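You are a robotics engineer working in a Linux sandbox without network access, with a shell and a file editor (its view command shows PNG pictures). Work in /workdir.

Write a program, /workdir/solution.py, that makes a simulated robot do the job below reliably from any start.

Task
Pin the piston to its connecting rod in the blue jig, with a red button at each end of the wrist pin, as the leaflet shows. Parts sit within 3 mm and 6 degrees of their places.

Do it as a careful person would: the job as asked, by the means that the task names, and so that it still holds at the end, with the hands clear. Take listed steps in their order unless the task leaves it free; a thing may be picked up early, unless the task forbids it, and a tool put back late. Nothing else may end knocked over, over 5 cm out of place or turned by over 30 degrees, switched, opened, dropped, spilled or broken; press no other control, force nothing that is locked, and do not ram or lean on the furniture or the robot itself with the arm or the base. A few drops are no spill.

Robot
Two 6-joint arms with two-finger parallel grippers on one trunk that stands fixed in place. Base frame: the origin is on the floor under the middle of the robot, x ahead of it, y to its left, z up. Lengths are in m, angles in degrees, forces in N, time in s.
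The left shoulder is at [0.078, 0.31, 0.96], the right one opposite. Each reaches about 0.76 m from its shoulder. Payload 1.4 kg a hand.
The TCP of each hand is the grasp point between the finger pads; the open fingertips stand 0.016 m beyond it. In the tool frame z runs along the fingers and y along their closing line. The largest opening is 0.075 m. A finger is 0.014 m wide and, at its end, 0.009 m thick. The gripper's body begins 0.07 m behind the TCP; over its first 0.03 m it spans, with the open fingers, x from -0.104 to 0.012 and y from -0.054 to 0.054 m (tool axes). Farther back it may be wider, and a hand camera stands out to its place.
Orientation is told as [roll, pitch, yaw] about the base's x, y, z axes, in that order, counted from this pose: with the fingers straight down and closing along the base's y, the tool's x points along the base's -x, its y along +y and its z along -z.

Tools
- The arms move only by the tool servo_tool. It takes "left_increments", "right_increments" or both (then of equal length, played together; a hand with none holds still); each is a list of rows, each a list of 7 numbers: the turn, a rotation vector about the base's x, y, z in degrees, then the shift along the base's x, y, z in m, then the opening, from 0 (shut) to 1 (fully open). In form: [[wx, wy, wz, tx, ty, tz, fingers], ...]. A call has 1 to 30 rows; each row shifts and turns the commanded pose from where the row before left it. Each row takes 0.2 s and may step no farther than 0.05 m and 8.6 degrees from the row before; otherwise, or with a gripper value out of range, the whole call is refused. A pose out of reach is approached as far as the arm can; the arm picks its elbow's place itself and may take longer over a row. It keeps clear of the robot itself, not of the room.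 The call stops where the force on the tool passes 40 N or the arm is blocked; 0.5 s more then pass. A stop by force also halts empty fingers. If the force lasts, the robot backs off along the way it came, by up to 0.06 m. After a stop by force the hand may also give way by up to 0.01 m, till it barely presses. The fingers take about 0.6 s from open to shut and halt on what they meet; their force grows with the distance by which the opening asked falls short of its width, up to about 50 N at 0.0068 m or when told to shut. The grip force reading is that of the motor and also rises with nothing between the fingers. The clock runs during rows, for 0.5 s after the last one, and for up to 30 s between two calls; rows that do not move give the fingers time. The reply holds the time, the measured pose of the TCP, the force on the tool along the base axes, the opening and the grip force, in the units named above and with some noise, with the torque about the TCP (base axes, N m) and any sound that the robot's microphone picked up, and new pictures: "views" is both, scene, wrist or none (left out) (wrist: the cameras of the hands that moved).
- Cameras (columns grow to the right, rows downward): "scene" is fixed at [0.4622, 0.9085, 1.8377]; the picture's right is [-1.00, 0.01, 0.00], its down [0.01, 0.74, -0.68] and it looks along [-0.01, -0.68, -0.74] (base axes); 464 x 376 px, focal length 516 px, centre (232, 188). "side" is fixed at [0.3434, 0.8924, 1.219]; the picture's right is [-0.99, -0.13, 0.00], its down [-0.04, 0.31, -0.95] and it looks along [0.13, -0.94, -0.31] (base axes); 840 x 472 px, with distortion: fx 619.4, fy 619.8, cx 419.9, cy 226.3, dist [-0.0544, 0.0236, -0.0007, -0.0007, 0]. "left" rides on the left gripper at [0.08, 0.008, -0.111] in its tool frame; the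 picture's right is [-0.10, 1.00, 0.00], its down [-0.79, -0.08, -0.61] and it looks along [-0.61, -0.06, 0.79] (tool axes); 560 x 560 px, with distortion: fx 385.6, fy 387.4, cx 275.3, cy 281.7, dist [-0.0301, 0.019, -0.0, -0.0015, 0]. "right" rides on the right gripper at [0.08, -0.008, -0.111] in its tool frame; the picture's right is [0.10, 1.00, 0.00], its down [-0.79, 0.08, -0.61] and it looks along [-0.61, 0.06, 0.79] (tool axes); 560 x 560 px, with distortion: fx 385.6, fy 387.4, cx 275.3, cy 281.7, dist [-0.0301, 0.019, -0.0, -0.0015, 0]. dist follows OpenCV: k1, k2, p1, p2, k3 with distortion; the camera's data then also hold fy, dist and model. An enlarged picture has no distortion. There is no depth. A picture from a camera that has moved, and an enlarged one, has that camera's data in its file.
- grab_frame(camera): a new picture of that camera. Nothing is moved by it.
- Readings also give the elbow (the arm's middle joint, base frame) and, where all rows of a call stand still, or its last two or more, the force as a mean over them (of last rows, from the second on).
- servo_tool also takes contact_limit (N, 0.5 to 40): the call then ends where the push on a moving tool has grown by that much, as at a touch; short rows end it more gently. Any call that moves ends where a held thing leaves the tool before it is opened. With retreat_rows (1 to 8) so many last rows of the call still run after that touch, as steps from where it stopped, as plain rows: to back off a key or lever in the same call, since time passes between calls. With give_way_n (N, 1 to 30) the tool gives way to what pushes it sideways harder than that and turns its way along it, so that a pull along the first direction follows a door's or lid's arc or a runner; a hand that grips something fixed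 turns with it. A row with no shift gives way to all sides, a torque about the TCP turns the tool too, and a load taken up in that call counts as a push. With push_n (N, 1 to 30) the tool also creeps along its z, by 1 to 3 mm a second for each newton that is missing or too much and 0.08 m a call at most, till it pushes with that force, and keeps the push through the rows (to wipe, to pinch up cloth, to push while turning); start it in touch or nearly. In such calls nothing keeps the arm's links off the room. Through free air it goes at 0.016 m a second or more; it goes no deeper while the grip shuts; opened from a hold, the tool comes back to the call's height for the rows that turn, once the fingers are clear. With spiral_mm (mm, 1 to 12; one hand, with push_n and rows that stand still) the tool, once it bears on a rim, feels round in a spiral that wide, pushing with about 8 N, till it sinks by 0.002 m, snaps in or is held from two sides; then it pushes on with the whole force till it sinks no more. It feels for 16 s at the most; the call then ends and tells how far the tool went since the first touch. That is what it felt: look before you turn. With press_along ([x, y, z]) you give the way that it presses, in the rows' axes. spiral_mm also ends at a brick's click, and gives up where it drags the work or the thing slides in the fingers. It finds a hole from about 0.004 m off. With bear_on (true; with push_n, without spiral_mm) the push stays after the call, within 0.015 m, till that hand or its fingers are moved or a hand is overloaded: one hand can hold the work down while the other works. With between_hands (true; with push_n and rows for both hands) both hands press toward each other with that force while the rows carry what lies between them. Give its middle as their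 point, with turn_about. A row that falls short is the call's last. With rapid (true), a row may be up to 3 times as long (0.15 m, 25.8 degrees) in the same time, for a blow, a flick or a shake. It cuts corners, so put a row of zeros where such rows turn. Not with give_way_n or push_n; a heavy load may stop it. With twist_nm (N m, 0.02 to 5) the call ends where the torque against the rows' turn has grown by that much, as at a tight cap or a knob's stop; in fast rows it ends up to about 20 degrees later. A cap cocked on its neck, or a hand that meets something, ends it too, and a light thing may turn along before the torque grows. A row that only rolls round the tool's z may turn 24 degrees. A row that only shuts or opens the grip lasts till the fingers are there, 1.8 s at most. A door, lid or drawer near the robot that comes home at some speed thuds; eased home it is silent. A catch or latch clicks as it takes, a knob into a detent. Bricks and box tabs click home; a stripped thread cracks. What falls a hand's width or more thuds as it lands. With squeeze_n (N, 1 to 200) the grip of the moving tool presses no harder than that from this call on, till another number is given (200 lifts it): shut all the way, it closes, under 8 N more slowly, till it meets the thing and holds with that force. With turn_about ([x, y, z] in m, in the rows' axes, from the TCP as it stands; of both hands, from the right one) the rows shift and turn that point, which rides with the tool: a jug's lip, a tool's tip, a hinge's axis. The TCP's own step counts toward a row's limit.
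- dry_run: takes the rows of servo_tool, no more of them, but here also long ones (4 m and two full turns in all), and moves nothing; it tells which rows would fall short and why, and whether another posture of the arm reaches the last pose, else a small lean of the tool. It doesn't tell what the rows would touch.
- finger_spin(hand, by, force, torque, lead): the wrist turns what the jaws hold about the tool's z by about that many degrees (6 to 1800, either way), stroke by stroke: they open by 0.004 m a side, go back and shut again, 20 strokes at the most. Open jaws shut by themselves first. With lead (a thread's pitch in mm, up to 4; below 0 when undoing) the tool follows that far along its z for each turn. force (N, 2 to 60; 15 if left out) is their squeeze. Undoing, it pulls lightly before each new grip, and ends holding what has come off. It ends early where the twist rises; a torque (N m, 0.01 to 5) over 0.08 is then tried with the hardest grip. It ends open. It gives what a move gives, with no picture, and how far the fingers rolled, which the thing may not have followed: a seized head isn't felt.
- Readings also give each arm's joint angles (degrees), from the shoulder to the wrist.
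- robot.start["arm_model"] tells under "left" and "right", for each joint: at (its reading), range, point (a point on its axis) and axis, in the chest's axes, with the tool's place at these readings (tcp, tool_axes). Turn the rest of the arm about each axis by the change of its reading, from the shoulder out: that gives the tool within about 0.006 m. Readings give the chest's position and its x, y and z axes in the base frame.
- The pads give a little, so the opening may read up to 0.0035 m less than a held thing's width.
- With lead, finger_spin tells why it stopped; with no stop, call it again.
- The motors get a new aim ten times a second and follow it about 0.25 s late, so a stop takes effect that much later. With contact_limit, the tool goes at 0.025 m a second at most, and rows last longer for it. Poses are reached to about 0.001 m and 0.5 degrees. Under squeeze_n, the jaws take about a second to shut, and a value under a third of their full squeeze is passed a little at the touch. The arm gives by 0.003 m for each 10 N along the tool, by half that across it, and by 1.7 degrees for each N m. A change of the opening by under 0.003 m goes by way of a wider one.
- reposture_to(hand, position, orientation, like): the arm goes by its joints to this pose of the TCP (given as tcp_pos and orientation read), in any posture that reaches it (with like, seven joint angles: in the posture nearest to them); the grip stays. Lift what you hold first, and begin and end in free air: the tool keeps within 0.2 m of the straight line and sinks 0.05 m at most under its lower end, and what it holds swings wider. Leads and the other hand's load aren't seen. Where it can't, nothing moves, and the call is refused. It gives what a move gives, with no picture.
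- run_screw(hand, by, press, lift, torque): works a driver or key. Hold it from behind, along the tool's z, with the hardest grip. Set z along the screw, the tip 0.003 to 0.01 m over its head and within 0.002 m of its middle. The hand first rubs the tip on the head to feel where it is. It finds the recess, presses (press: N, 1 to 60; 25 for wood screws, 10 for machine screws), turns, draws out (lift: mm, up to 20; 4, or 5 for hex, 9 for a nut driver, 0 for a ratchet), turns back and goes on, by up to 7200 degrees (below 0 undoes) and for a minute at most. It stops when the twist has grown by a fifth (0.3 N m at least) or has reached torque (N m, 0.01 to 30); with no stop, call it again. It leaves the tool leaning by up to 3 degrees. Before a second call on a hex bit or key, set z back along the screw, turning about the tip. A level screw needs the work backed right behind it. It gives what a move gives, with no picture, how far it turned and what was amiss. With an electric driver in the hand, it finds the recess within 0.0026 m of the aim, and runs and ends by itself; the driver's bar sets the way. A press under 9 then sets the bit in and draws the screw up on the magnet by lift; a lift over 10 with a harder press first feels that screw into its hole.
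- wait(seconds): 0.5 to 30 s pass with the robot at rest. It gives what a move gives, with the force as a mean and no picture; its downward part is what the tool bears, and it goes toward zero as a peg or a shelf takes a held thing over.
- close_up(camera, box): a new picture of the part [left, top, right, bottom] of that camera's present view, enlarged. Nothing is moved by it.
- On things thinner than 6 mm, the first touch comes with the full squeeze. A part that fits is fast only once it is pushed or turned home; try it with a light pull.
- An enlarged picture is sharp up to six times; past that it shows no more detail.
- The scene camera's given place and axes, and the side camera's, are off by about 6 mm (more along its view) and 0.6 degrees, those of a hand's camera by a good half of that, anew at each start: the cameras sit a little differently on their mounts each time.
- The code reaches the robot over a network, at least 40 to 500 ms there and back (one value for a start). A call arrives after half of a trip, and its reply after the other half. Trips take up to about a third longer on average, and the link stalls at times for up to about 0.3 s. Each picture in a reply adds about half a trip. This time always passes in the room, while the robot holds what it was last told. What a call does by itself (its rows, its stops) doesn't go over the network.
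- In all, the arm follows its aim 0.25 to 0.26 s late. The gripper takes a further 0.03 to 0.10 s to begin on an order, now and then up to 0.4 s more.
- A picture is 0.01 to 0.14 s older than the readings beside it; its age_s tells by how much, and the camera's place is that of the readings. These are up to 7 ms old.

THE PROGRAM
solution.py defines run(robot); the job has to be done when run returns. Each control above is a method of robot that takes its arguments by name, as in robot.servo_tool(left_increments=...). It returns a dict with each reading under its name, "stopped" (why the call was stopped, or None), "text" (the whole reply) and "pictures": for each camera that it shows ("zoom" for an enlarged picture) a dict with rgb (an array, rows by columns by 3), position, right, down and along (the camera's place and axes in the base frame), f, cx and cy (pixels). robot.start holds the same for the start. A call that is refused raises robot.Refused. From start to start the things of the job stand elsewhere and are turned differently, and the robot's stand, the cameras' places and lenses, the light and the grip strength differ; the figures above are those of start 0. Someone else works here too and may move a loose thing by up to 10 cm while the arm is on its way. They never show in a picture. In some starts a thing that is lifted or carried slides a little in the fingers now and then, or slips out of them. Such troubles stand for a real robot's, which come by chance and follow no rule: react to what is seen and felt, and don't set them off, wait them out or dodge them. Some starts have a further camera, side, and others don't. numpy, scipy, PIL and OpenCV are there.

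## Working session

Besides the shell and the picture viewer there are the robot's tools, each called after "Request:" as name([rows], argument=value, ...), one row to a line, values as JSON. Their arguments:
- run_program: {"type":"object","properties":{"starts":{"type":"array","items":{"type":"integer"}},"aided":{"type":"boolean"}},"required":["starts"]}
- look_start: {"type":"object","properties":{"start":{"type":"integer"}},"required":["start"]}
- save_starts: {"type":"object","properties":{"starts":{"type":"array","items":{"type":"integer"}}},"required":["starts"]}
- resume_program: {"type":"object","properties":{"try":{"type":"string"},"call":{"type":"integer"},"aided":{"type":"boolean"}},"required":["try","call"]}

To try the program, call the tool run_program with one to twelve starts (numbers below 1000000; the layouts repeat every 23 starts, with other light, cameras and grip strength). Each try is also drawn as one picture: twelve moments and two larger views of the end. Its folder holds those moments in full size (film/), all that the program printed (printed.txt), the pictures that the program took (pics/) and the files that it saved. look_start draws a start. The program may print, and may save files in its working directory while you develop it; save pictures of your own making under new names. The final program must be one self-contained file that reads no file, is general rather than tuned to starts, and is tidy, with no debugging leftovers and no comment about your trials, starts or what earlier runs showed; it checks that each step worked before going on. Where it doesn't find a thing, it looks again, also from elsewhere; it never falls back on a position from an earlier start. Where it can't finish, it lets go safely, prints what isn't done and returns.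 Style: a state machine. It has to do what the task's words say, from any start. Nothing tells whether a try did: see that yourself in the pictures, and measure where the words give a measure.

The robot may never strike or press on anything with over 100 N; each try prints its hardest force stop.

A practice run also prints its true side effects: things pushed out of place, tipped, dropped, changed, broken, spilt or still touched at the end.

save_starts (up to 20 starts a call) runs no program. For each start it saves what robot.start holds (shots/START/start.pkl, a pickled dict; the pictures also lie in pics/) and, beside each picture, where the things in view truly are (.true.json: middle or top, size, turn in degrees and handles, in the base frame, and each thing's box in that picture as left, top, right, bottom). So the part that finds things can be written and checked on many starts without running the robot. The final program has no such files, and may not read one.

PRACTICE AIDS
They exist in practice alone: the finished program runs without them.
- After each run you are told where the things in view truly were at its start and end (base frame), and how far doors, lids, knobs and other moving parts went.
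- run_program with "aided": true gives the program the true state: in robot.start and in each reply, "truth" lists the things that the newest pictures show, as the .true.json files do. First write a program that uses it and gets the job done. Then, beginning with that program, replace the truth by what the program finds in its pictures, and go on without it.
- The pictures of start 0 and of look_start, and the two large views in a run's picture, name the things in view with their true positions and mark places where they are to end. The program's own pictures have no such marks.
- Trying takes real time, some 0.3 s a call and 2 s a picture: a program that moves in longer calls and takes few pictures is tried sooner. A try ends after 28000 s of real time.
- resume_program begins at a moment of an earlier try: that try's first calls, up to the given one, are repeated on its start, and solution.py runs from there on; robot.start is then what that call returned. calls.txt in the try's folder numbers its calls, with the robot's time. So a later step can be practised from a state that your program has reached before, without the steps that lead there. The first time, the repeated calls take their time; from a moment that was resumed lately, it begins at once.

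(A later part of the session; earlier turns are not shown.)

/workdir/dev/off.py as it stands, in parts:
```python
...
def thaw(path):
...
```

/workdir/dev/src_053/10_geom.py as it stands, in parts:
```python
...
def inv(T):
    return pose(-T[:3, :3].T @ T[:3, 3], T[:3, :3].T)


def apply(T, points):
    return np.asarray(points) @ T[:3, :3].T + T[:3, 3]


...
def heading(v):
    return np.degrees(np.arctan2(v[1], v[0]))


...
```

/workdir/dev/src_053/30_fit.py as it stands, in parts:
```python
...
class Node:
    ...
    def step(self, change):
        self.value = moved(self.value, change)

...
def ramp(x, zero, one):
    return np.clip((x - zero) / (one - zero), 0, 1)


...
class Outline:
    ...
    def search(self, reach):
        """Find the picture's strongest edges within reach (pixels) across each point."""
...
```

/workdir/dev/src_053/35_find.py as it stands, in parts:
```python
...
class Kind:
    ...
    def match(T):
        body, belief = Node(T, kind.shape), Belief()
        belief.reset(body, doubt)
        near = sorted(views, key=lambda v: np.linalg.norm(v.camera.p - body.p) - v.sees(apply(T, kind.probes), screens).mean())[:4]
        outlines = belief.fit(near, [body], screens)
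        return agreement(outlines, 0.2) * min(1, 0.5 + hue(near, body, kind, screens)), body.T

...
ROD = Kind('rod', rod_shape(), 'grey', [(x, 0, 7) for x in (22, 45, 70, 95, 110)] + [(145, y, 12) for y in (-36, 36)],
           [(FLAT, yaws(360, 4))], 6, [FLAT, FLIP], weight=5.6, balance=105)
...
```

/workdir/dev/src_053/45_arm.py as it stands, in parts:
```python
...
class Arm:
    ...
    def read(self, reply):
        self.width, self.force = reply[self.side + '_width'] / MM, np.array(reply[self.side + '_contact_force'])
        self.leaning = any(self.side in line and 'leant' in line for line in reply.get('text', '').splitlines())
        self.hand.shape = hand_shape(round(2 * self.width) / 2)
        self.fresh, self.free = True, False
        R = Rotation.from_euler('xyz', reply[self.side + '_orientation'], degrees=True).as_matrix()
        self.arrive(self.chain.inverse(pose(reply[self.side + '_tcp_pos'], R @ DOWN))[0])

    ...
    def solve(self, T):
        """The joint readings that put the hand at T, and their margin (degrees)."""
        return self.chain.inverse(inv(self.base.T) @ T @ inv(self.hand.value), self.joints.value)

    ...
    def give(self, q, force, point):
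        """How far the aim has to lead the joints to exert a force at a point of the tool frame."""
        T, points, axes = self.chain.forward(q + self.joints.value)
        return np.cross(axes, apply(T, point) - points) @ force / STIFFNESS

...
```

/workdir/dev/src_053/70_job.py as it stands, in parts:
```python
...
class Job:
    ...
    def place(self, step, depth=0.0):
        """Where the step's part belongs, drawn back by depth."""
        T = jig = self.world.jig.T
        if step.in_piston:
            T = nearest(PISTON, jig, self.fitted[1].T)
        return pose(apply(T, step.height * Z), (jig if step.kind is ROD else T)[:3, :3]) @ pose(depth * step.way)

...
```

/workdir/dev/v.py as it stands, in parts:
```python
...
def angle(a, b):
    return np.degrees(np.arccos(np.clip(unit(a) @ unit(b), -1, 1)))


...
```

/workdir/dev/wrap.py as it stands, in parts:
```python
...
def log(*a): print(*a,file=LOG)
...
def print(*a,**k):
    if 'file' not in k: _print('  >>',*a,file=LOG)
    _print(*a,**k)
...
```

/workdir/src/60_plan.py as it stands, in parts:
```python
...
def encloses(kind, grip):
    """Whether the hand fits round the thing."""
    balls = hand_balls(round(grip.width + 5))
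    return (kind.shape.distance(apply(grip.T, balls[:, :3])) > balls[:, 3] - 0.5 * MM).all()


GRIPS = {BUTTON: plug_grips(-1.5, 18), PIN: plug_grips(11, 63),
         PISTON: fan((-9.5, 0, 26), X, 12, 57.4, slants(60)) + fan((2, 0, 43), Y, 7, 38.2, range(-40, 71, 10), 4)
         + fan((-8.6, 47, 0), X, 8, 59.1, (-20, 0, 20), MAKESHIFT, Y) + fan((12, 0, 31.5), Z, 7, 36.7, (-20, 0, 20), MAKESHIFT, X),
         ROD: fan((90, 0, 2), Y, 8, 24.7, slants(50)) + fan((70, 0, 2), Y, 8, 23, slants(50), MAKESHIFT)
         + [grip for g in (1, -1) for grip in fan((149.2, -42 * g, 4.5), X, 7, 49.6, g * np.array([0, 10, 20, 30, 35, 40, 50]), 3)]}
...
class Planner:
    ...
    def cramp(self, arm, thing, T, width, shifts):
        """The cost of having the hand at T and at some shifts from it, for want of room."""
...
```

```bash
cd /workdir; awk '/== slide/{c++} c>=1' runs/054_start318/log.txt | awk '/== centre/{exit} 1' | grep -E "^==|>>|move|offset|way" | cut -c1-150 | awk '/move/{m=$0; sub(/ bias \[[^]]*\]/,"",m); next} /offset/{print m, "|", $3,$6,$7,$8,$9,$10,$11,$12,$13; m=""; next} 1' | head -70
```

```text
== slide #184 t=640 cpu=142 step 2
  move #185 r want [  1.8   1.1 -10.4] left [ 1.3 -1.4  1.4] 0.1d F [-1.4 -0.3 -5.8] w25.0 | 47.9 aside [ 0. -1.5 8.7] tilt 0.3 
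  move #188 r want [ 1.3  6.5 -8.5] left [-0.   0.1 -0.9] 0.3d F [-1.2 -1.2 -6. ] w25.0 | 42.2 aside [ 0. -0.6 0.7] tilt 0.3 
  move #191 r want [ 1.   0.7 -0.6] left [ 1.4 -1.4 -0.8] 0.1d F [ 2.9  0.5 -5.4] w25.0 | 40.4 aside [ 0. -2. 0.5] tilt 0.3 
  move #194 r want [ 1.7 -1.1 -0.4] left [ 1.2 -0.5 -0.2] 0.3d F [-1.8 -1.5 -5.6] w25.0 | 39.8 aside [ 0. -1.7 1. ] tilt 0.1
  move #197 r want [ 1.7 -1.7 -0.8] left [ 1.7 -1.1 -1.1] 0.5d F [-2.5 -1.  -6. ] w25.0 | 40.2 aside [ 0. -2.2 0.9] tilt 0.4 
  move #200 r want [ 1.9 -1.2 -1. ] left [ 2.4  0.  -0.7] 0.3d F [-2.6 -0.8 -5.4] w25.0 | 41.3 aside [ 0. -2.1 1. ] tilt 0.3
  move #203 r want [ 2.3 14.9 -1. ] left [ 3.4  6.7 -1.1] 1.4d F [-2.2 -0.2 -5.2] w25.0 | 34.8 aside [ 0. -0.2 -1.5] tilt 1.8 
  move #207 r want [ 2.6 -4.3  7.4] left [ 0.3 -3.5  3.5] 0.7d F [-1.8  0.5 -5.8] w25.0 | 43.1 aside [ 0. -1.5 5.2] tilt 0.7 
  move #210 r want [ 1.2 -5.3  4.7] left [-5.8 -0.2  2. ] 1.4d F [ 1.5  1.1 -5.9] w25.0 | 47.0 aside [0. 3.6 7.3] tilt 1.3  
  move #213 r want [-4.4 -1.3  1.8] left [-1.3 -0.5 -1.6] 0.7d F [ 1.2  1.  -5.3] w25.0 | 49.1 aside [ 0. 3.5 10.7] tilt 0.8 
  move #216 r want [-3.4  0.8 -1.5] left [ 0.   0.9 -0.1] 0.2d F [ 2.1  1.7 -6.1] w25.0 | 49.0 aside [0. 1.6 9.7] tilt 0.3  
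  move #219 r want [-1.4  0.7 -0.6] left [ 0.1 -0.2 -1.6] 0.2d F [ 0.5  0.9 -5.7] w25.0 | 48.8 aside [ 0. -0.1 9.7] tilt 0.3 
  move #222 r want [ 0.   7.4 -8.3] left [-1.6  1.5 -5.2] 0.5d F [ 3.   1.3 -3. ] w25.0 | 43.1 aside [0. 2.1 6.8] tilt 0.5  
  move #225 r want [-1.8  1.7 -5.5] left [-3.2 -1.7 -4.1] 1.2d F [ 1.3 -0.3 -3.3] w25.0 | 41.5 aside [0. 3.2 5.8] tilt 1.2  
  move #228 r want [-2.9  0.  -5. ] left [-2.9 -0.  -5.7] 1.0d F [ 0.3  0.6 -2.3] w25.0 | 40.7 aside [0. 3.8 6.4] tilt 1.1  
  move #231 r want [-3.6 -0.7 -5.4] left [-4.  -1.2 -4.8] 0.9d F [ 1.4  0.8 -1.9] w25.0 | 40.2 aside [0. 5. 7.] tilt 1.0  
  move #234 r want [-5.  -1.1 -5.5] left [-2.4 -1.2 -5. ] 0.8d F [-8.3 -2.2 -1.9] w25.0 | 40.6 aside [0. 3.7 7.5] tilt 1.0  
  move #237 r want [-3.5 14.3 -5.7] left [-3.6  2.6 -7.1] 1.4d F [-0.2 -0.7 -4. ] w25.0 | 32.2 aside [0. 5.4 5.1] tilt 1.4  
  move #241 r want [-3.4 -9.6  3.2] left [-1.5 -6.9  0. ] 1.5d F [-1.1 -0.5 -3.8] w25.0 | 38.6 aside [ 0. -1.4 7. ] tilt 1.3
  move #244 r want [-0.5 -9.8  1.8] left [ 0.6 -1.7  0.8] 0.5d F [-2.4 -0.2 -2.3] w25.0 | 45.9 aside [ 0. -0.4 8.3] tilt 0.4 
  move #247 r want [-0.  -2.5  1.2] left [ 5.2 -0.2  5.6] 1.5d F [-0.8 -0.4 -5.9] w25.0 | 51.0 aside [ 0. -4.1 2.6] tilt 1.5 
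  move #250 r want [4.3 2.6 6.3] left [4.6 0.3 6.2] 1.3d F [ 1.6  0.2 -6.8] w25.0 | 50.7 aside [ 0. -3.9 2.9] tilt 1.3 
  move #253 r want [4.  2.3 6.3] left [1.9 0.  0.2] 0.3d F [-0.1 -0.3 -5.4] w25.0 | 49.4 aside [ 0. -0.9 8.3] tilt 0.4 
  move #256 r want [  1.5   8.  -10.3] left [-3.7  1.4 -7.1] 0.9d F [-0.1  0.4 -4.4] w25.0 | 43.4 aside [0. 3.8 6.2] tilt 1.0  
  move #259 r want [-3.2  2.  -8.8] left [-3.9  1.3 -8.7] 1.3d F [-3.7 -0.8 -3.4] w25.0 | 41.9 aside [0. 4.4 5.7] tilt 1.4  
  move #262 r want [-3.9  0.5 -8.5] left [-4.9 -0.3 -8.2] 1.4d F [-4.1 -0.7 -1. ] w25.0 | 41.7 aside [0. 5.4 5.7] tilt 1.5  
  move #265 r want [-5.4  0.3 -8.3] left [-5.3 -0.4 -9. ] 1.2d F [-2.5 -0.1 -1.4] w25.0 | 41.5 aside [0. 6.2 6.4] tilt 1.3  
  move #268 r want [-6.   0.1 -8.7] left [-6.1 -1.  -8.5] 1.3d F [1.6 0.3 0.1] w25.0 | 41.5 aside [0. 6.4 5.8] tilt 1.4  
  move #271 r want [-6.  15.1 -8.4] left [-6.4  4.4 -8.3] 1.7d F [-1.2 -1.3 -0.2] w25.0 | 32.5 aside [0. 8.4 4.4] tilt 1.9  
  move #275 r want [-7.4 -7.6  3.6] left [-1.5 -2.1  1.4] 1.3d F [-4.4 -0.2 -5.5] w25.0 | 42.1 aside [ 0. -0.3 6.6] tilt 1.3 
  move #278 r want [-1.5 -6.4  2. ] left [-0.1 -1.   0.7] 0.4d F [-1.6  0.2 -3.6] w25.0 | 46.5 aside [ 0. -0.6 7.9] tilt 0.4 
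  move #281 r want [ 0.  -1.9  1.4] left [4.7 0.2 5. ] 1.5d F [-1.4 -1.  -5.3] w25.0 | 49.5 aside [ 0. -5.1 2.5] tilt 1.4 
  move #284 r want [5.1 1.  6.5] left [2.3 2.1 4.9] 1.1d F [-2.6  0.  -6.5] w25.0 | 51.2 aside [ 0. -3. 4.3] tilt 1.1 
  move #287 r want [3.7 2.7 4.4] left [-0.4  1.6  1.2] 0.6d F [-0.6  0.1 -5.7] w25.0 | 49.8 aside [ 0. -0.5 7.3] tilt 0.7 
  move #290 r want [ 1.4  8.3 -9.8] left [-5.5  2.2 -7. ] 1.2d F [ 0.2  0.2 -1.6] w25.0 | 43.3 aside [0. 5.3 5.7] tilt 1.4  
  move #293 r want [-5.1  1.9 -8.4] left [-5.4  1.3 -7.4] 1.5d F [ 3.2  1.6 -2.4] w25.0 | 43.2 aside [0. 4.6 6. ] tilt 1.4 
  move #296 r want [-4.7  1.8 -8.5] left [-4.7 -0.2 -8.6] 1.4d F [ 0.5 -0.2 -3.6] w25.0 | 42.9 aside [0. 4. 6.1] tilt 1.3  
  move #299 r want [-4.3  1.5 -8.4] left [-5.3 -0.2 -7.5] 1.5d F [ 0.3  0.4 -1.7] w25.0 | 42.0 aside [0. 5.7 5.9] tilt 1.4  
  move #302 r want [-5.2  0.6 -8.2] left [-5.2  1.1 -8.1] 1.4d F [ 0.2 -0.1 -1.8] w25.0 | 41.7 aside [0. 5.4 5.7] tilt 1.4  
  move #305 r want [-5.1 15.3 -8.2] left [-5.9  4.1 -7.1] 1.6d F [ 0.7 -1.2 -2.7] w25.0 | 32.1 aside [0. 5.5 4.7] tilt 1.7  
  >> Setback: the rod did not find its way in.
== recover #308 t=911 cpu=196 step 2
  move #308 r want [ -4.8 -16.4  -6. ] left [-5.7 -6.1 -7.7] 2.0d F [ 0.5  0.6 -2.3] push [0. 0. 0.] w25.0 | 41.2 aside [0. 3.7 9.7] tilt 2.2  
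== carry #310 t=918 cpu=196 step 2
== present #311 t=918 cpu=197 step 2
  way r 0.1s to (0.50 -0.17 lean 15 to 90) n1 lack 0
  way l 0.2s to (0.46 0.08 lean 26 to -75) n1 lack 0
  move #315 l want [290.9  56.8 -68.3] left [ 1.5  2.  -0.6] 0.4d F [ 0.6 -0.7  0.5] w75.0 | 52.8 aside [ 0. 4.2 24.4] tilt 1.2 
== slide #319 t=940 cpu=202 step 2
  move #320 r want [ -3.1   4.6 -13.8] left [ 1.4 -0.1 -0.8] 0.5d F [ 1.8  0.7 -6. ] w25.0 | 49.8 aside [ 0. -0.6 8.7] tilt 0.4 
  move #323 r want [ 0.5  8.4 -8.3] left [ 1.3 -0.2 -1.5] 0.2d F [-1.9 -0.5 -4.6] w25.0 | 41.7 aside [ 0. -0. 1.2] tilt 0.3 
  move #326 r want [ 0.   0.3 -1.7] left [ 0.2 -0.6 -1.5] 0.2d F [ 1.   0.2 -4.5] w25.0 | 40.4 aside [0. 0.5 1.8] tilt 0.2  
  move #329 r want [-0.5 -1.  -1.4] left [-1.6 -0.5 -1. ] 0.1d F [ 1.4 -0.1 -5. ] w25.0 | 41.8 aside [0. 0. 1.] tilt 0.1  
  move #332 r want [-0.1  0.4 -0.9] left [-1.3 -0.4 -1.1] 0.1d F [ 2.6  0.2 -4.6] w25.0 | 41.5 aside [0. 0.4 1.2] tilt 0.2  
  move #335 r want [-0.2  0.1 -1.1] left [ 1.2  0.4 -1.2] 0.1d F [ 0.1 -0.5 -4.8] w25.0 | 41.5 aside [ 0. -0.1 0.9] tilt 0.0 
  move #338 r want [ 0.3 15.1 -0.9] left [-0.3  1.4 -2.2] 0.5d F [ 0.2  0.3 -4.6] w25.0 | 29.6 aside [0. 1.1 2.6] tilt 0.7  
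  move #341 r want [-0.3 17.7 -1.6] left [-0.5 -1.  -3.4] 0.3d F [ 0.2 -1.1 -4.8] w25.0 | 11.3 aside [0. 1.1 2.5] tilt 0.8  
```

```bash
cd /workdir; cat > dev/brief.sh <<'E'
#!/bin/bash
# brief.sh run from-regex to-regex
awk -v a="$2" -v b="$3" '$0~a{c=1} c&&$0~b{exit} c' runs/$1/log.txt | grep -E "^==|>>|!!|move|offset|way|route" | cut -c1-190 | awk '/move/{if(m)print m; m=$0; sub(/ bias \[[^]]*\]/,"",m); next} /offset/{print m, "|", $3,$6,$7,$8,$9,$10,$11,$12,$13; m=""; next} {if(m)print m; m=""; print}'
E
chmod +x dev/brief.sh; dev/brief.sh 054_start325 "== present.*step 1" "== check" | head -60; echo; dev/brief.sh 054_start322 "== present.*step 1" "== check" | head -50
```

```text
== present #116 t=433 cpu=119 step 1
  way l 0.4s to (0.56 0.09 lean 30 to -0) n3 lack 0
  move #118 l want [   7.8 -138.9   25.5] left [ 0.4 -1.  -0.5] 0.5d F [-1.9  1.1 -6. ] w56.8
  way r 0.0s to (0.50 -0.11 lean 48 to 75) n1 lack 0
  move #119 r want [-0.5 -0.6 10. ] left [0.6 0.1 1.6] 0.2d F [-0.2  0.5 -0.3] w75.1 | 60.7 aside [-2.9 -2.5 0. ] tilt 0.9 
== enter #123 t=451 cpu=122 step 1
  move #124 l want [  2.1  -4.4 -30.7] left [ 1.6 -2.2  1.5] 0.3d F [ 0.9 -0.7 -5.2] w56.8 | 28.4 aside [-0.2 -0.4 0. ] tilt 0.5 
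  move #127 l want [ 1.  -1.5 -5.5] left [3.7 0.2 2.1] 0.4d F [-3.3  0.3 -5.6] w56.8 | 21.1 aside [ 2.3 -2. 0. ] tilt 0.4
  move #130 l want [1.5 0.8 1.9] left [ 1.7  1.5 -0.6] 0.4d F [ 2.5 -0.7 -3.5] w56.8 | 22.9 aside [2.9 0.1 0. ] tilt 0.3 
  move #133 l want [-0.1  1.   0.1] left [-0.6 -0.  -2.3] 0.3d F [ 1.  -0.3 -5.8] w56.8 | 23.9 aside [1.3 0.9 0. ] tilt 0.3 
  move #136 l want [-0.7 -0.5 -0.9] left [ 1.5 -0.8 -3. ] 0.3d F [-0.4 -0.4 -5. ] w56.8 | 24.8 aside [0.3 0.3 0. ] tilt 0.1 
  move #139 l want [-0.3 -1.3 -1.8] left [0.3 0.4 0.9] 0.1d F [-1.1  0.5 -6.1] w56.8 | 21.6 aside [ 0.7 -0.1 0. ] tilt 0.3
  move #142 l want [-0.3 -0.8 -4.6] left [ 2.  -0.8  0.6] 0.4d F [-3.2  1.7 -3.2] push [-0.  -0.  -1.5] w56.8 | 17.6 aside [ 1.2 -0.6 0. ] tilt 0.3
  move #145 l want [ 0.3  1.5 -0.6] left [ 1.3  0.4 -0.4] 0.5d F [ 3.2 -1.  -3. ] push [-0.  -0.  -1.5] w56.8 | 17.6 aside [ 1.1 -0.2 0. ] tilt 0.3
  move #148 l want [ 0.4 -0.9  5.5] left [ 1.8 -0.3  1.7] 0.3d F [ 3.4 -1.4 -4.3] w56.8 | 21.1 aside [ 0.5 -2. 0. ] tilt 0.2
  move #151 l want [ 1.8 -1.2  1.9] left [-1.8  1.7 -1.4] 0.3d F [ 0.1 -0.6 -5. ] w56.8 | 24.6 aside [2.1 1.9 0. ] tilt 0.4 
  move #154 l want [-1.4  0.1 -1.6] left [ 0.3 -0.9 -0.9] 0.3d F [-0.1  0.5 -5.2] w56.8 | 22.7 aside [ 1.7 -1. 0. ] tilt 0.2
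  move #157 l want [0.8 0.  0.3] left [-0.2  0.6 -2.3] 0.3d F [-0.2 -0.3 -4.7] w56.8 | 24.5 aside [1.4 1.7 0. ] tilt 0.3 
  move #160 l want [-1.4 -0.1 -1.5] left [ 0.4 -3.1 -1. ] 0.3d F [ 1.  -1.1 -4.7] w56.8 | 22.7 aside [ 1.2 -0.1 0. ] tilt 0.1
  move #163 l want [ 0.  -0.5 -5.7] left [-0.1 -0.4 -0.6] 0.3d F [-1.   0.4 -3.8] push [-0. -0. -2.] w56.8 | 17.6 aside [ 0.8 -0.4 0. ] tilt 0.2
  move #166 l want [ 0.2  1.1 -0.6] left [ 1.8  0.9 -0.9] 0.2d F [-2.2  1.1 -4. ] push [-0. -0. -2.] w56.8 | 17.6 aside [-0.1 -1.8 0. ] tilt 0.3 
  move #169 l want [ 1.6 -1.5  5.3] left [ 1.5 -0.  -0.5] 0.3d F [ 2.6 -1.3 -5.3] w56.8 | 22.7 aside [ 0.7 -0.7 0. ] tilt 0.2
  move #172 l want [ 0.9 -0.9  0.3] left [0.6 1.1 0.1] 0.3d F [ 0.1 -0.3 -5.3] w56.8 | 22.3 aside [ 0.8 -1. 0. ] tilt 0.3
  move #175 l want [ 0.7 -0.5  0.6] left [-1.4 -0.5  1.1] 0.3d F [ 1.6 -1.4 -5. ] w56.7 | 21.5 aside [ 3. -0.3 0. ] tilt 0.3
  move #178 l want [0.  1.2 1.5] left [1.6 1.2 0.6] 0.2d F [-1.   0.4 -6. ] w56.7 | 22.1 aside [1.9 0. 0. ] tilt 0.1 
  move #181 l want [-0.2  0.3 -5.1] left [ 2.3  0.6 -0.5] 0.4d F [-3.5  1.  -3.6] push [-0. -0. -3.] w56.7 | 17.7 aside [ 1.3 -1.3 0. ] tilt 0.3
  move #184 l want [ 0.9  1.3 -0.7] left [ 2.   0.3 -1.6] 0.5d F [-0.5 -1.6 -2.2] push [-0. -0. -3.] w56.7 | 17.6 aside [ 0.4 -1.3 0. ] tilt 0.4
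  move #187 l want [ 0.8 -1.2  5.4] left [ 0.4  1.8 -4.2] 0.4d F [ 1.9 -1.2 -5.7] w56.7 | 26.3 aside [0.4 2. 0. ] tilt 0.3 
  move #190 l want [-1.7 -1.2 -3.3] left [0.1 0.1 0.2] 0.2d F [ 1.3  0.1 -4.9] w56.7 | 21.6 aside [ 1.1 -0. 0. ] tilt 0.2
  move #193 l want [ 0.  -0.4  1.3] left [-1.1 -0.7 -0.3] 0.1d F [ 1.  -0.9 -4.9] w56.7 | 23.1 aside [1.7 1.1 0. ] tilt 0.2 
  move #196 l want [-1.   0.  -0.1] left [ 2.  -1.5 -2. ] 0.1d F [ 6.8 -2.8 -5.2] w56.7 | 24.2 aside [ 1.5 -1.4 0. ] tilt 0.2
  move #199 l want [ 1.3  0.1 -7.3] left [ 1.2  0.1 -0.8] 0.2d F [ 4.2 -1.8  0.2] push [-0. -0. -5.] w56.7 | 17.6 aside [ 2. -0.5 0. ] tilt 0.1
  move #202 l want [ 0.5  2.2 -0.6] left [-0.1  1.  -0.3] 0.1d F [ 2.8 -1.9 -0.1] push [-0. -0. -5.] w56.7 | 17.6 aside [ 1.8 -0.3 0. ] tilt 0.1
  >> Setback: the piston did not find its way in.
== recover #204 t=604 cpu=153 step 1
 | 19.5 aside [1.5 0.9 0. ] tilt 0.4 
  move #206 l want [-0.6  1.1 10.6] left [-1.4 -0.5  0.9] 0.3d F [-3.2  1.3 -5.3] push [0. 0. 0.] w56.7
  move #207 l want [-5.2  0.2 19.3] left [-1.   0.7 -0.5] 0.2d F [ 0.1  1.2 -5.6] w56.7
== carry #207 t=617 cpu=153 step 1
  route 4.6s l w57 (0.56 0.09 lean 30 to -1)->(0.56 0.09 lean 30 to -2)
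== present #208 t=617 cpu=156 step 1
  way l 0.1s to (0.56 0.09 lean 30 to -2) n1 lack 0
  move #209 l want [ 0.7 -1.7 12.5] left [-0.9 -1.8 -0.4] 0.4d F [-1.3  0.  -6.6] w56.7
  way r 0.1s to (0.36 -0.11 lean 48 to 45) n1 lack 0
  move #211 r want [-144.5   -3.4   32.8] left [-0.5 -3.1  1.8] 0.2d F [-0.2  0.5 -0.5] w75.1 | 61.6 aside [0.3 0.1 0. ] tilt 0.8 
== enter #215 t=635 cpu=159 step 1
  move #216 l want [  0.6  -2.1 -31.5] left [ 1.   1.5 -0.3] 0.1d F [ 0.9 -0.3 -5.4] w56.7 | 28.9 aside [ 2.6 -0.8 0. ] tilt 0.2
  move #219 l want [ 0.6  0.9 -5.8] left [ 1.9 -1.1  0.4] 0.3d F [ 3.1 -0.7 -4.1] w56.7 | 21.8 aside [ 0.9 -1.9 0. ] tilt 0.4
  move #222 l want [ 1.3 -0.6  1.2] left [ 0.4 -0.3 -0.2] 0.1d F [ 2.  -0.7 -4.2] w56.7 | 22.6 aside [ 1.5 -0.1 0. ] tilt 0.1
  move #225 l want [ 0.1 -0.1 -5.6] left [ 1.2  0.8 -1.3] 0.3d F [ 2.4 -1.1 -3.8] push [-0.  -0.  -1.5] w56.7 | 17.6 aside [1.8 0.9 0. ] tilt 0.2 
  move #228 l want [-0.7  1.8 -0.6] left [ 1.1 -0.   0.4] 0.3d F [-0.3  0.4 -4.6] push [-0.  -0.  -1.5] w56.7 | 15.9 aside [-0.4 -0.7 0. ] tilt 0.3 
  move #231 l want [ 0.4 -1.8  7.1] left [-0.9 -0.3 -1.6] 0.2d F [ 1.3 -0.4 -6. ] w56.7 | 26.8 aside [0.4 1.6 0. ] tilt 0.5 
  move #234 l want [-1.1 -1.2 -3.8] left [-1.1  1.6  0.5] 0.2d F [-0.9  1.4 -5.3] w56.7 | 23.1 aside [0.6 0.4 0. ] tilt 0.1 
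  move #237 l want [-0.3 -1.1 -6.1] left [ 0.7 -1.2  6.3] 0.5d F [-1.7  1.1 -5.3] push [-0. -0. -2.] w56.7 | 11.0 aside [-0.7 -0.7 0. ] tilt 0.5 
== lower #239 t=684 cpu=169 step 1
 | 11.0 aside [-0.7 -0.7 0. ] tilt 0.5 
  move #240 l want [  0.5  -0.1 -11.1] left [-0.1  0.4  0.7] 0.3d F [ 1.   0.  -3.5] push [-0. -0. -1.] w56.7 | -0.1 aside [-0.2 -0.6 0. ] tilt 0.3 

== present #114 t=459 cpu=132 step 1
  way r 1.7s to (0.61 0.04 lean 50 to 1) n3 lack 0
  move #118 r want [131.8 488.1  25.4] left [0.1 2.  3.8] 0.3d F [ 4.   3.9 -3.6] w56.8
  way l 0.3s to (0.46 0.27 lean 48 to -60) n1 lack 0
  move #120 l want [220.5 -55.2 -84.8] left [-0.1  0.  -0.9] 0.3d F [ 0.5 -0.9 -0.5] w75.0 | 54.3 aside [ 5.2 -1.9 0. ] tilt 0.7
== enter #124 t=498 cpu=136 step 1
  move #125 r want [  1.2   3.  -24.2] left [ 0.6 -0.8 -2.1] 0.1d F [-2.2 -2.6 -4.5] w56.8 | 31.2 aside [2.3 0.1 0. ] tilt 0.6 
  move #128 r want [ 0.2 -0.1 -8.1] left [-0.1 -0.8  0.2] 0.0d F [ 5.3  4.7 -4.1] w56.8 | 22.7 aside [ 1. -1.6 0. ] tilt 0.4
  move #131 r want [ 1.1 -0.4  0.3] left [ 0.1 -1.4 -5. ] 0.5d F [ 4.4  3.8 -3.7] w56.8 | 26.6 aside [0.8 2.2 0. ] tilt 0.3 
  move #134 r want [-1.7 -0.6 -3.6] left [1.6 0.8 1.2] 0.5d F [-6.  -5.4 -4.9] w56.8 | 21.9 aside [ 1.5 -1.7 0. ] tilt 0.5
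  move #137 r want [ 1.3 -0.2  1.1] left [-0.7  1.   1.2] 0.4d F [ 4.5  3.8 -4.4] w56.8 | 19.8 aside [2.8 0.3 0. ] tilt 0.3 
  move #140 r want [-0.5  1.1  3.3] left [-1.3 -0.6  3.3] 0.1d F [-2.3 -1.7 -4.9] w56.8 | 21.1 aside [ 1.8 -0.3 0. ] tilt 0.2
  move #143 r want [ 0.1  0.3 -4.1] left [ 0.4 -2.   2.1] 0.3d F [ 0.5  0.  -5.2] push [ 0.  -0.  -1.5] w56.8 | 14.7 aside [ 1. -0.3 0. ] tilt 0.3
== lower #145 t=547 cpu=143 step 1
 | 14.7 aside [ 1. -0.3 0. ] tilt 0.3
  move #146 r want [  0.4   1.4 -14.8] left [ -6.   -1.6 -17. ] 2.1d F [ 6.6  4.2 -0.1] push [ 0. -0. -1.] w56.8 | 18.5 aside [-0.6 9.5 0. ] tilt 1.8 
  move #149 r want [ -7.1  -0.9 -15.9] left [ -4.2  -1.5 -14.4] 1.7d F [-3.2 -2.9  0.5] push [ 0. -0. -2.] w56.8 | 18.6 aside [-0.7 7.6 0. ] tilt 1.7 
  move #152 r want [ -5.5  -0.6 -16. ] left [ -3.9  -0.8 -14.7] 1.6d F [ 0.8 -0.1  1.7] push [ 0. -0. -4.] w56.8 | 18.5 aside [-0.6 7.5 0. ] tilt 1.7 
  move #155 r want [ -5.3  -0.7 -16. ] left [ -4.    0.2 -15.7] 2.0d F [4.4 3.9 3.8] push [ 0. -0. -6.] w56.8 | 18.6 aside [-0.7 8.1 0. ] tilt 2.3 
  move #158 r want [ -5.   -0.6 -15.9] left [ -5.1   0.1 -14.9] 1.8d F [3.2 3.8 6.4] push [ 0. -0. -8.] w56.8 | 18.5 aside [-0.7 7.5 0. ] tilt 1.8 
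  >> Setback: the piston is stuck.
== recover #160 t=582 cpu=149 step 1
 | 22.3 aside [1.2 6.8 0. ] tilt 2.1 
  move #162 r want [-8.8 -0.  18. ] left [-1.4 -2.3 -3.4] 0.6d F [-2.1 -0.5 -4.2] w56.8
== carry #162 t=592 cpu=149 step 1
  route 5.4s r w57 (0.61 0.04 lean 52 to 0)->(0.61 0.04 lean 50 to 1)
== present #163 t=592 cpu=152 step 1
  way r 0.1s to (0.61 0.04 lean 50 to 1) n1 lack 0
  move #164 r want [ 1.7 -1.3 19.5] left [ 3.3 -1.6 -0.2] 0.4d F [-5.  -3.5 -5.8] w56.8
  way l 0.1s to (0.36 0.17 lean 48 to -30) n1 lack 0
  move #166 l want [-101.5 -108.4   -2.4] left [-0.5  1.4  1.6] 0.2d F [-0.2  0.2 -0.6] w75.0 | 58.7 aside [ 0.2 -3.4 0. ] tilt 0.9
== enter #170 t=613 cpu=154 step 1
  move #171 r want [  2.9  -1.5 -28.7] left [-0.2 -1.1 -2.6] 0.5d F [ 6.4  4.6 -4.3] w56.8 | 30.6 aside [0.5 0.6 0. ] tilt 0.2 
  move #174 r want [-0.3 -1.2 -7.6] left [ 0.7  0.6 -0.4] 0.1d F [ 7.6  6.5 -3.7] w56.8 | 23.5 aside [ 1.3 -0.6 0. ] tilt 0.0
  move #177 r want [ 0.6 -0.2 -6.5] left [ 1.4 -0.7  3.1] 0.3d F [ 1.8  1.  -4.3] push [ 0.   0.  -1.5] w56.8 | 14.3 aside [ 1.1 -0.5 0. ] tilt 0.4
== lower #179 t=637 cpu=157 step 1
 | 14.3 aside [ 1.1 -0.5 0. ] tilt 0.4
  move #180 r want [  0.3   1.6 -14.3] left [0.3 0.8 0.2] 0.2d F [ 0.4 -0.1 -3.6] push [ 0.  0. -1.] w56.8 | -0.0 aside [-0. 0. 0.] tilt 0.3  
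```

```bash
cd /workdir; cat > dev/n1.py <<'E'
import glob,re,numpy as np
rows=[];sl=[]
for f in sorted(glob.glob('/workdir/runs/04[3-9]*/log.txt')+glob.glob('/workdir/runs/05*/log.txt')):
    L=open(f).read().split('\n'); state=None; prev=None; last=None; push=False; route=''; look=''; n=0
    for l in L:
        m=re.match(r'== (\w+) #\d+ .* step (\d)',l)
        if m:
            if state==('slide',2): sl.append((route,n,m[1],f.split('/')[-2]))
            state=(m[1],int(m[2])); n=0; push=False; continue
        if l.startswith('  route'): route=l.split('s ',1)[1]
        if l.startswith('  way') and state==('present',1): look=l
        if l.startswith('  move'): n+=1; was=push; push='push' in l
        m=re.search(r'offset depth (\S+) .* aside \[(.*)\] tilt (\S+)',l)
        if m and state==('enter',1):
            v=[float(m[1]),*map(float,m[2].split()[:2])]
            if push: rows.append((*last,*v,was,float(re.search(r'to (\S+?)( back)?\)',look)[1])))
            last=v
R=np.array(rows,float); ok=R[:,3]<16.5
print(len(R),ok.mean())
first=R[:,6]==0
print('first',first.sum(),ok[first].mean(),'second',(~first).sum(),ok[~first].mean())
for lo in np.arange(-1.5,3.5,0.5):
    s=(R[:,4]>=lo)&(R[:,4]<lo+.5); s2=s&(abs(R[:,5])<0.9)
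    print('after x %.1f n %d in %d | small y: n %d in %d; high(>19) %d'%(lo,s.sum(),ok[s].sum(),s2.sum(),ok[s2].sum(),(R[s,3]>19).sum()))
for lo in np.arange(-0.5,3.5,0.5):
    s=first&(R[:,1]>=lo)&(R[:,1]<lo+.5); print('before x %.1f n %d in %d high %d'%(lo,s.sum(),ok[s].sum(),(R[s,3]>19).sum()))
print('shift',(R[first,4:6]-R[first,1:3]).mean(0),(R[first,4:6]-R[first,1:3]).std(0))
for h in sorted(set(np.round(R[:,7]/15)*15)):
    s=first&(np.round(R[:,7]/15)*15==h); print('look',h,s.sum(),ok[s].sum())
import collections
D=collections.defaultdict(list)
for r,n,nx,f in sl:
    m=re.match(r'(\w) w(\d+) .*->\(.* lean (\d+)',r); D[(m[1],int(m[2])//10*10,round(int(m[3])/10)*10)].append(str(n)+('!' if nx!='centre' else ''))
for k in sorted(D): print(k,*D[k])
E
python3 dev/n1.py
```

```text
182 0.5714285714285714
first 109 0.5137614678899083 second 73 0.6575342465753424
after x -1.5 n 16 in 15 | small y: n 14 in 14; high(>19) 0
after x -1.0 n 39 in 39 | small y: n 28 in 28; high(>19) 0
after x -0.5 n 23 in 20 | small y: n 12 in 12; high(>19) 0
after x 0.0 n 8 in 0 | small y: n 4 in 0; high(>19) 0
after x 0.5 n 18 in 2 | small y: n 5 in 1; high(>19) 0
after x 1.0 n 21 in 3 | small y: n 13 in 3; high(>19) 0
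after x 1.5 n 19 in 4 | small y: n 11 in 4; high(>19) 0
after x 2.0 n 11 in 2 | small y: n 4 in 0; high(>19) 0
after x 2.5 n 9 in 6 | small y: n 6 in 5; high(>19) 0
after x 3.0 n 14 in 11 | small y: n 14 in 11; high(>19) 0
before x -0.5 n 0 in 0 high 0
before x 0.0 n 0 in 0 high 0
before x 0.5 n 12 in 8 high 0
before x 1.0 n 39 in 20 high 0
before x 1.5 n 35 in 15 high 0
before x 2.0 n 18 in 9 high 0
before x 2.5 n 4 in 4 high 0
before x 3.0 n 0 in 0 high 0
shift [-0.67981651 -0.18073394] [1.47696564 1.04024318]
look -75.0 11 10
look -60.0 3 3
look -30.0 2 2
look -15.0 2 2
look 15.0 1 0
look 45.0 5 3
look 60.0 22 6
look 75.0 62 29
look 90.0 1 1
('r', 20, 0) 3 7!
('r', 20, 10) 11! 12! 44!
('r', 20, 20) 7 6 5 8
('r', 20, 30) 4 2! 7 3 3 4 7
('r', 50, 30) 5 4 5 5 3 4 8 3 6 3 3 4 6 4 7 6 6 7 3 8 3 4 4 5 6 7
('r', 50, 40) 4 5 5 4 4 2! 4 5 3 4 5 5 4 5 7 6 4 3 4 3 5 3 4 4 5 3 7 5 4 5 6 6 5 4 8 5
```

```bash
cd /workdir; for r in 319 324; do n=$(grep -n ">> Setback" runs/054_start$r/log.txt | head -1 | cut -d: -f1); sed -n "$((n-16)),$((n+14))p" runs/054_start$r/log.txt | cut -c1-230; echo; done; grep -E "^==|>>|LOST" runs/054_start323/log.txt | head -30; grep "offset" runs/054_start323/log.txt | head -14
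```

```text
  move #207 r want [-1.4 -0.1 -1.1] left [ 1.3 -0.9  0.3] 0.2d bias [ 0.  -0.3  0.  -0.1  0.2 -0. ] F [ 6.2  4.6 -3. ] w51.5
  look #209 4.2s jig0.77/0.9 str0.86/0.1 rod0.73/1.3 pis0.79/1.0 
    offset depth 41.2 (mouth 36) aside [ 0.  -0.5 -0.4] tilt 0.2
  move #210 r want [ 0.4 14.9  0.5] left [ 0.3 -0.5 -0.4] 0.2d bias [-0.1 -0.2 -0.1 -0.2 -0.  -0.1] F [ 3.8  2.8 -6.1] w51.5
  look #212 1.7s jig0.77/0.9 str0.86/0.1 rod0.73/1.2 pis0.79/1.1 
    offset depth 26.0 (mouth 36) aside [ 0.  -0.   0.6] tilt 0.3
  move #213 r want [-0.2 14.1 -1.1] left [-0.4 -0.3 -1.3] 0.1d bias [ 0.  -0.2  0.1 -0.4  0.  -0.1] F [ 0.8 -0.2 -5. ] w51.5
  look #215 1.9s jig0.77/0.9 str0.86/0.1 rod0.75/1.1 pis0.78/1.1 
    offset depth 13.2 (mouth 36) aside [0.  0.  0.5] tilt 0.2
== centre #215 t=730 cpu=154 step 2
  move #216 r want [-0.  13.2 -0.9] left [-2.3 -0.4 -2. ] 0.5d bias [-0.   0.1 -0.4 -0.1 -0.  -0. ] F [10.6  7.3 -4.8] w51.5
  look #218 2.0s jig0.77/0.9 str0.86/0.1 rod0.76/1.0 pis0.77/1.2 
    offset depth -1.1 (mouth 36) aside [ 0.   0.1 -0.3] tilt 0.2
   !! 219 stopped in row 16 (right hand): the arm was blocked; the commanded pose is now the measured one None
   TEXT 219 stopped in row 16 (right hand): the arm was blocked; the commanded pose is now the measured one
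  move #220 r want [-0.4 -1.   0.7] left [-0.1 -0.3  3.8] 0.4d bias [-0.   0.1 -0.4 -0.1 -0.  -0. ] F [-0.3  0.2  0.1] w51.5
  >> Setback: the right arm was stopped: stopped in row 16 (right hand): the arm was blocked; the commanded pose is now the measured one.
== recover #220 t=746 cpu=155 step 2
    offset depth -0.3 (mouth 36) aside [ 0.   0.5 -1.2] tilt 0.2
  move #223 r want [ -0.3 -48.8   1.1] left [-1.4 -1.4  2.3] 0.2d bias [-0.   0.1 -0.4 -0.1 -0.  -0. ] F [-1.  -0.2 -5.8] push [0. 0. 0.] w51.5
  move #224 r want [-6.2  0.1 19. ] left [1.7 3.2 4.2] 0.8d bias [ 0.1 -0.1 -0.5 -0.2 -0.2  0.1] F [-2.4 -3.4 -6.2] w51.5
== carry #224 t=764 cpu=156 step 2
  look #225 1.6s jig0.77/0.5 rod0.70/0.7 
  route 1.6s r w51 (0.54 -0.02 lean 36 to -2)->(0.55 0.03 lean 36 to -2)
== present #225 t=764 cpu=157 step 2
  way r 0.1s to (0.55 -0.03 lean 36 to -2) n1 lack 0
  move #226 r want [ 5.6 -4.  12.9] left [-0.5 -1.8  1.7] 0.4d bias [-0.1 -0.5  0.2 -0.3 -0.2  0.1] F [ 2.7  1.8 -5. ] w51.5
  way l 0.1s to (0.52 0.26 lean 48 to -60) n1 lack 0
  move #228 l want [ 28.   16.8 -91.8] left [ 1.2 -0.7  3.5] 0.7d bias [-0.  -0.3  0.5 -0.5  0.3  0.3] F [-0.2  0.1 -1.4] w75.0
  look #230 2.9s jig0.76/1.0 str0.67/0.5 rod0.71/1.4 pis0.70/1.0 
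  look #232 2.6s jig0.78/0.9 rod0.72/1.3 pis0.69/1.0 

    offset depth 12.4 (mouth 18) aside [ 1.2 -0.6  0. ] tilt 0.7
== lower #144 t=567 cpu=128 step 1
    offset depth 12.4 (mouth 18) aside [ 1.2 -0.6  0. ] tilt 0.7
  move #145 r want [  0.    1.8 -12.5] left [-1.5 -0.3  1. ] 0.3d bias [-0.1  0.1 -0.4  0.2 -0.2  0.5] F [ 0.9  1.5 -3.9] push [ 0.  0. -1.] w56.8
  look #147 1.3s jig0.80/0.4 pis0.77/1.5 
    offset depth 0.0 (mouth 18) aside [1.4 1.  0. ] tilt 0.4
  move #150 r want [-24.9  -0.6  43.4] left [-2.8  0.6 -3. ] 1.1d bias [ 0.   0.1 -0.3  0.5 -0.3  0.5] F [-4.3 -4.2  0.7] w68.8
== check #150 t=588 cpu=129 step 1
  look #152 0.7s jig0.81/0.4 pis0.76/1.5 
    offset depth -0.7 (mouth 18) aside [3.  1.4 0. ] tilt 0.3
== choose #152 t=588 cpu=130 step 2
== fetch #152 t=588 cpu=130 step 2
  route 0.3s r w50 (0.56 -0.38 lean 31 to 47)->(0.57 -0.12 lean 30 to 1)
  way r 0.3s to (0.55 -0.39 lean 31 to 47) n3 lack 0
  move #155 r want [ -40.4 -425.2  -69.8] left [ 0.7 -3.2  0.6] 1.0d bias [-0.  -0.1  0.2 -0.2  0.3  0.2] F [ 2.3 -1.2 -0.6] w65.8
  look #156 6.5s jig0.81/0.4 rod0.07/0.9 cra0.74/0.1 pin0.84/0.2 LOST ['rod']
  >> Setback: the rod is not where it was expected.
== recover #156 t=608 cpu=132 step 2
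== survey #156 t=608 cpu=132 step 2
  way r 0.3s to (0.24 -0.33 lean 12 to 0) n1 lack 0
  move #158 r want [-311.3   49.5  209.6] left [ 1.4  0.2 -2. ] 0.4d bias [-0.1  0.1  0.3 -0.3 -0.   0. ] F [ 0.1 -0.1 -0.6] w74.5
  way l 0.2s to (0.24 0.33 lean 12 to 0) n1 lack 0
  move #160 l want [-226.8   55.8   81.9] left [-0.1  2.  -3. ] 0.6d bias [-0.2  0.1  0.5 -0.5 -0.1 -0.1] F [ 0.3  0.5 -0.8] w75.0
  way l 0.1s to (0.40 0.10 lean 20 to -15) n1 lack 0
  move #162 l want [ 159.9 -228.   -13. ] left [ 1.2 -0.4  1.6] 0.6d bias [-0.2 -0.1  0.5 -0.5 -0.1 -0.3] F [ 0.2  0.5 -0.5] w75.0
  way l 0.4s to (0.42 0.33 lean 15 to -60) n1 lack 0
  move #165 l want [ 20.3 229.3   1.9] left [ 0.  -0.7 -1.7] 0.4d bias [ 0.1 -0.1  0.5 -0.5  0.2 -0.2] F [-1.6  0.3 -0.5] w75.0
  way l 0.2s to (0.38 0.14 lean 15 to 55) n1 lack 0
  move #169 l want [ -39.2 -190.3  -10.7] left [-0.3  0.4  0.1] 0.6d bias [-0.2 -0.2  0.3 -0.4 -0.2 -0.3] F [ 1.3 -0.2  0.4] w75.0
  way l 0.3s to (0.27 0.08 lean 5 to -10) n1 lack 0
  move #172 l want [-110.4  -59.4   -9.1] left [-0.2 -1.  -0.1] 0.3d bias [-0.  -0.2  0.2 -0.4 -0.1 -0.1] F [ 1.6  0.4 -0.8] w75.0

== survey #0 t=0 cpu=1 step 0
== choose #38 t=136 cpu=84 step 0
== fetch #38 t=136 cpu=84 step 0
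== carry #48 t=203 cpu=88 step 0
== present #49 t=203 cpu=90 step 0
== enter #58 t=234 cpu=94 step 0
== lower #70 t=259 cpu=99 step 0
== check #76 t=277 cpu=101 step 0
== choose #78 t=277 cpu=102 step 1
== fetch #78 t=277 cpu=102 step 1
== carry #89 t=318 cpu=107 step 1
== park #90 t=318 cpu=109 step 1
== fetch #103 t=371 cpu=111 step 1
  >> Setback: the left arm was stopped: stopped in row 16 (left hand): the held thing left the tool; the commanded pose is now the measured one.
== recover #113 t=407 cpu=115 step 1
== survey #114 t=410 cpu=115 step 1
== choose #153 t=558 cpu=149 step 1
== fetch #153 t=558 cpu=149 step 1
== carry #166 t=632 cpu=153 step 1
== park #167 t=632 cpu=155 step 1
== fetch #180 t=679 cpu=160 step 1
== carry #189 t=716 cpu=163 step 1
== present #190 t=716 cpu=166 step 1
== enter #198 t=743 cpu=169 step 1
== lower #210 t=768 cpu=174 step 1
== check #219 t=791 cpu=176 step 1
== choose #221 t=791 cpu=177 step 2
== fetch #221 t=791 cpu=177 step 2
== carry #230 t=825 cpu=180 step 2
== park #231 t=825 cpu=181 step 2
    offset depth 48.3 (mouth 9) aside [-2.7 -2.4  0. ] tilt 0.9
    offset depth 19.9 (mouth 9) aside [-2.9 -0.7  0. ] tilt 0.7
    offset depth 21.5 (mouth 9) aside [-0.6  0.9  0. ] tilt 0.2
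    offset depth 13.6 (mouth 9) aside [ 0.1 -0.7  0. ] tilt 0.3
    offset depth 3.8 (mouth 9) aside [-0.  -0.5  0. ] tilt 0.9
    offset depth 3.8 (mouth 9) aside [-0.  -0.5  0. ] tilt 0.9
    offset depth 0.5 (mouth 9) aside [0.5 0.2 0. ] tilt 0.1
    offset depth 0.3 (mouth 9) aside [0.7 0.1 0. ] tilt 0.3
    offset depth 73.0 (mouth 18) aside [-235.1    1.9    0. ] tilt 61.6
    offset depth 60.2 (mouth 18) aside [2.1 0.5 0. ] tilt 0.6
    offset depth 29.7 (mouth 18) aside [ 1.2 -1.7  0. ] tilt 0.5
    offset depth 21.1 (mouth 18) aside [ 1.9 -1.1  0. ] tilt 0.4
    offset depth 22.5 (mouth 18) aside [ 2.  -0.2  0. ] tilt 0.2
    offset depth 14.5 (mouth 18) aside [-0.8 -0.8  0. ] tilt 0.4
```

```bash
cd /workdir; export OMP_NUM_THREADS=1; grep -l "w2[0-9] .*->(.* lean \(0\|[0-9]\|1[0-4]\) " runs/05*/log.txt runs/04[3-9]*/log.txt | head -0; grep -n "== fetch.*step 2" runs/054_start318/log.txt; cat > dev/n2.py <<'E'
exec(open('/workdir/dev/off.py').read())
job,_=thaw('/workdir/runs/'+sys.argv[1]); W,P=job.world,job.planner; th=job.part; step=job.step
goal=job.place(step,0); entry=job.place(step,step.mouth+.012)[:3,3]-goal[:3,3]
for a in W.arms:
  for g in [g for g in GRIPS[ROD] if encloses(ROD,g) and g.cost<12]:
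    for tw in ROD.twins:
        T=goal@tw@g.T
        if T[2,2]>-0.3: continue
        q,m=a.solve(T)
        if m>0:
            sag=a.sag(q,a.give(q,ROD.weight*Z,apply(inv(tw@g.T),ROD.balance)))
            print(a.side,g.width,'lean %.0f to %.0f'%(angle(T[:3,2],-Z),heading(T[:3,2])),'back' if T[2,0]>0 else '','m %.0f'%m,np.degrees(q).round(),'cost %.1f'%(g.cost+4*ramp(m,20,3)**2+15*((tw@g.T)[0,2]<-.57)),'cramp %.1f'%P.cramp(a,th,T,g.width+10,[entry,0*Z]),'sag %.0f'%(sag*1e3), 'lead',np.degrees(a.give(q,ROD.weight*Z,apply(inv(tw@g.T),ROD.balance))).round(1))
E
n=$(grep "== fetch.*step 2" runs/054_start318/log.txt | head -1 | sed 's/.*#\([0-9]*\) .*/\1/'); timeout 200 python3 dev/n2.py 054_start318/cp_$n.pkl
```

```text
123:== fetch #132 t=445 cpu=126 step 2
147:== fetch #160 t=550 cpu=132 step 2
left 24.7 lean 50 to -91  m 12 [ 35.  66.  52.  27.  51. -42.] cost 1.6 cramp inf sag 49 lead [ 0.  -2.4 -1.4 -3.5 -2.7  0. ]
left 24.7 lean 40 to -91  m 0 [ 37.  76.  27.  50.  60. -44.] cost 4.4 cramp inf sag 45 lead [ 0.  -2.4 -1.4 -2.8 -2.2  0. ]
left 49.6 lean 50 to -1  m 4 [ 58.  72.  39.  35. 131.  47.] cost 7.1 cramp inf sag 47 lead [ 0.  -2.3 -1.3 -2.7  4.  -1.1]
right 24.7 lean 10 to -91 back m 5 [ 31.  69.  39.  73.  98. -57.] cost 3.2 cramp inf sag 22 lead [ 0.  -1.8 -0.8  1.6  2.4  0. ]
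right 24.7 lean 0 to -41 back m 13 [ 28.  60.  53.  62.  90. -61.] cost 0.6 cramp 3.8 sag 21 lead [ 0.  -1.8 -0.9  0.9  1.6  0. ]
right 24.7 lean 10 to 89  m 21 [ 24.  54.  63.  54.  81. -64.] cost 0.0 cramp 0.2 sag 21 lead [ 0.  -1.8 -0.9  0.2  0.7  0. ]
right 24.7 lean 20 to 89  m 28 [ 21.  51.  71.  47.  71. -66.] cost 0.1 cramp 0.4 sag 22 lead [ 0.  -1.8 -1.  -0.3 -0.2  0. ]
right 24.7 lean 30 to 89  m 34 [ 17.  48.  77.  42.  61. -68.] cost 0.2 cramp 0.6 sag 24 lead [ 0.  -1.8 -1.  -0.7 -1.1  0. ]
right 24.7 lean 40 to 89  m 37 [ 14.  47.  81.  37.  51. -71.] cost 15.4 cramp 0.6 sag 26 lead [ 0.  -1.8 -1.  -0.9 -2.   0. ]
right 24.7 lean 50 to 89  m 27 [ 11.  48.  84.  32.  41. -72.] cost 15.7 cramp 0.6 sag 28 lead [ 0.  -1.8 -1.  -0.9 -2.9  0. ]
right 49.6 lean 30 to -1  m 60 [ 20.  27. 115.   5. 100.  20.] cost 3.2 cramp 0.9 sag 41 lead [ 0.  -1.8 -1.3 -4.4 -0.4  0.7]
right 49.6 lean 35 to -1  m 54 [ 21.  25. 121.  -4. 102.  19.] cost 3.3 cramp 0.5 sag 44 lead [ 0.  -1.8 -1.4 -5.  -0.2  0.8]
right 49.6 lean 40 to -1  m 49 [ 22.  23. 126. -12. 104.  19.] cost 3.4 cramp 0.3 sag 47 lead [ 0.  -1.8 -1.4 -5.6  0.   0.9]
right 49.6 lean 50 to -1  m 39 [ 23.  23. 136. -31. 107.  18.] cost 3.7 cramp 0.5 sag 52 lead [ 0.  -1.8 -1.4 -6.7  0.3  1.1]
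```

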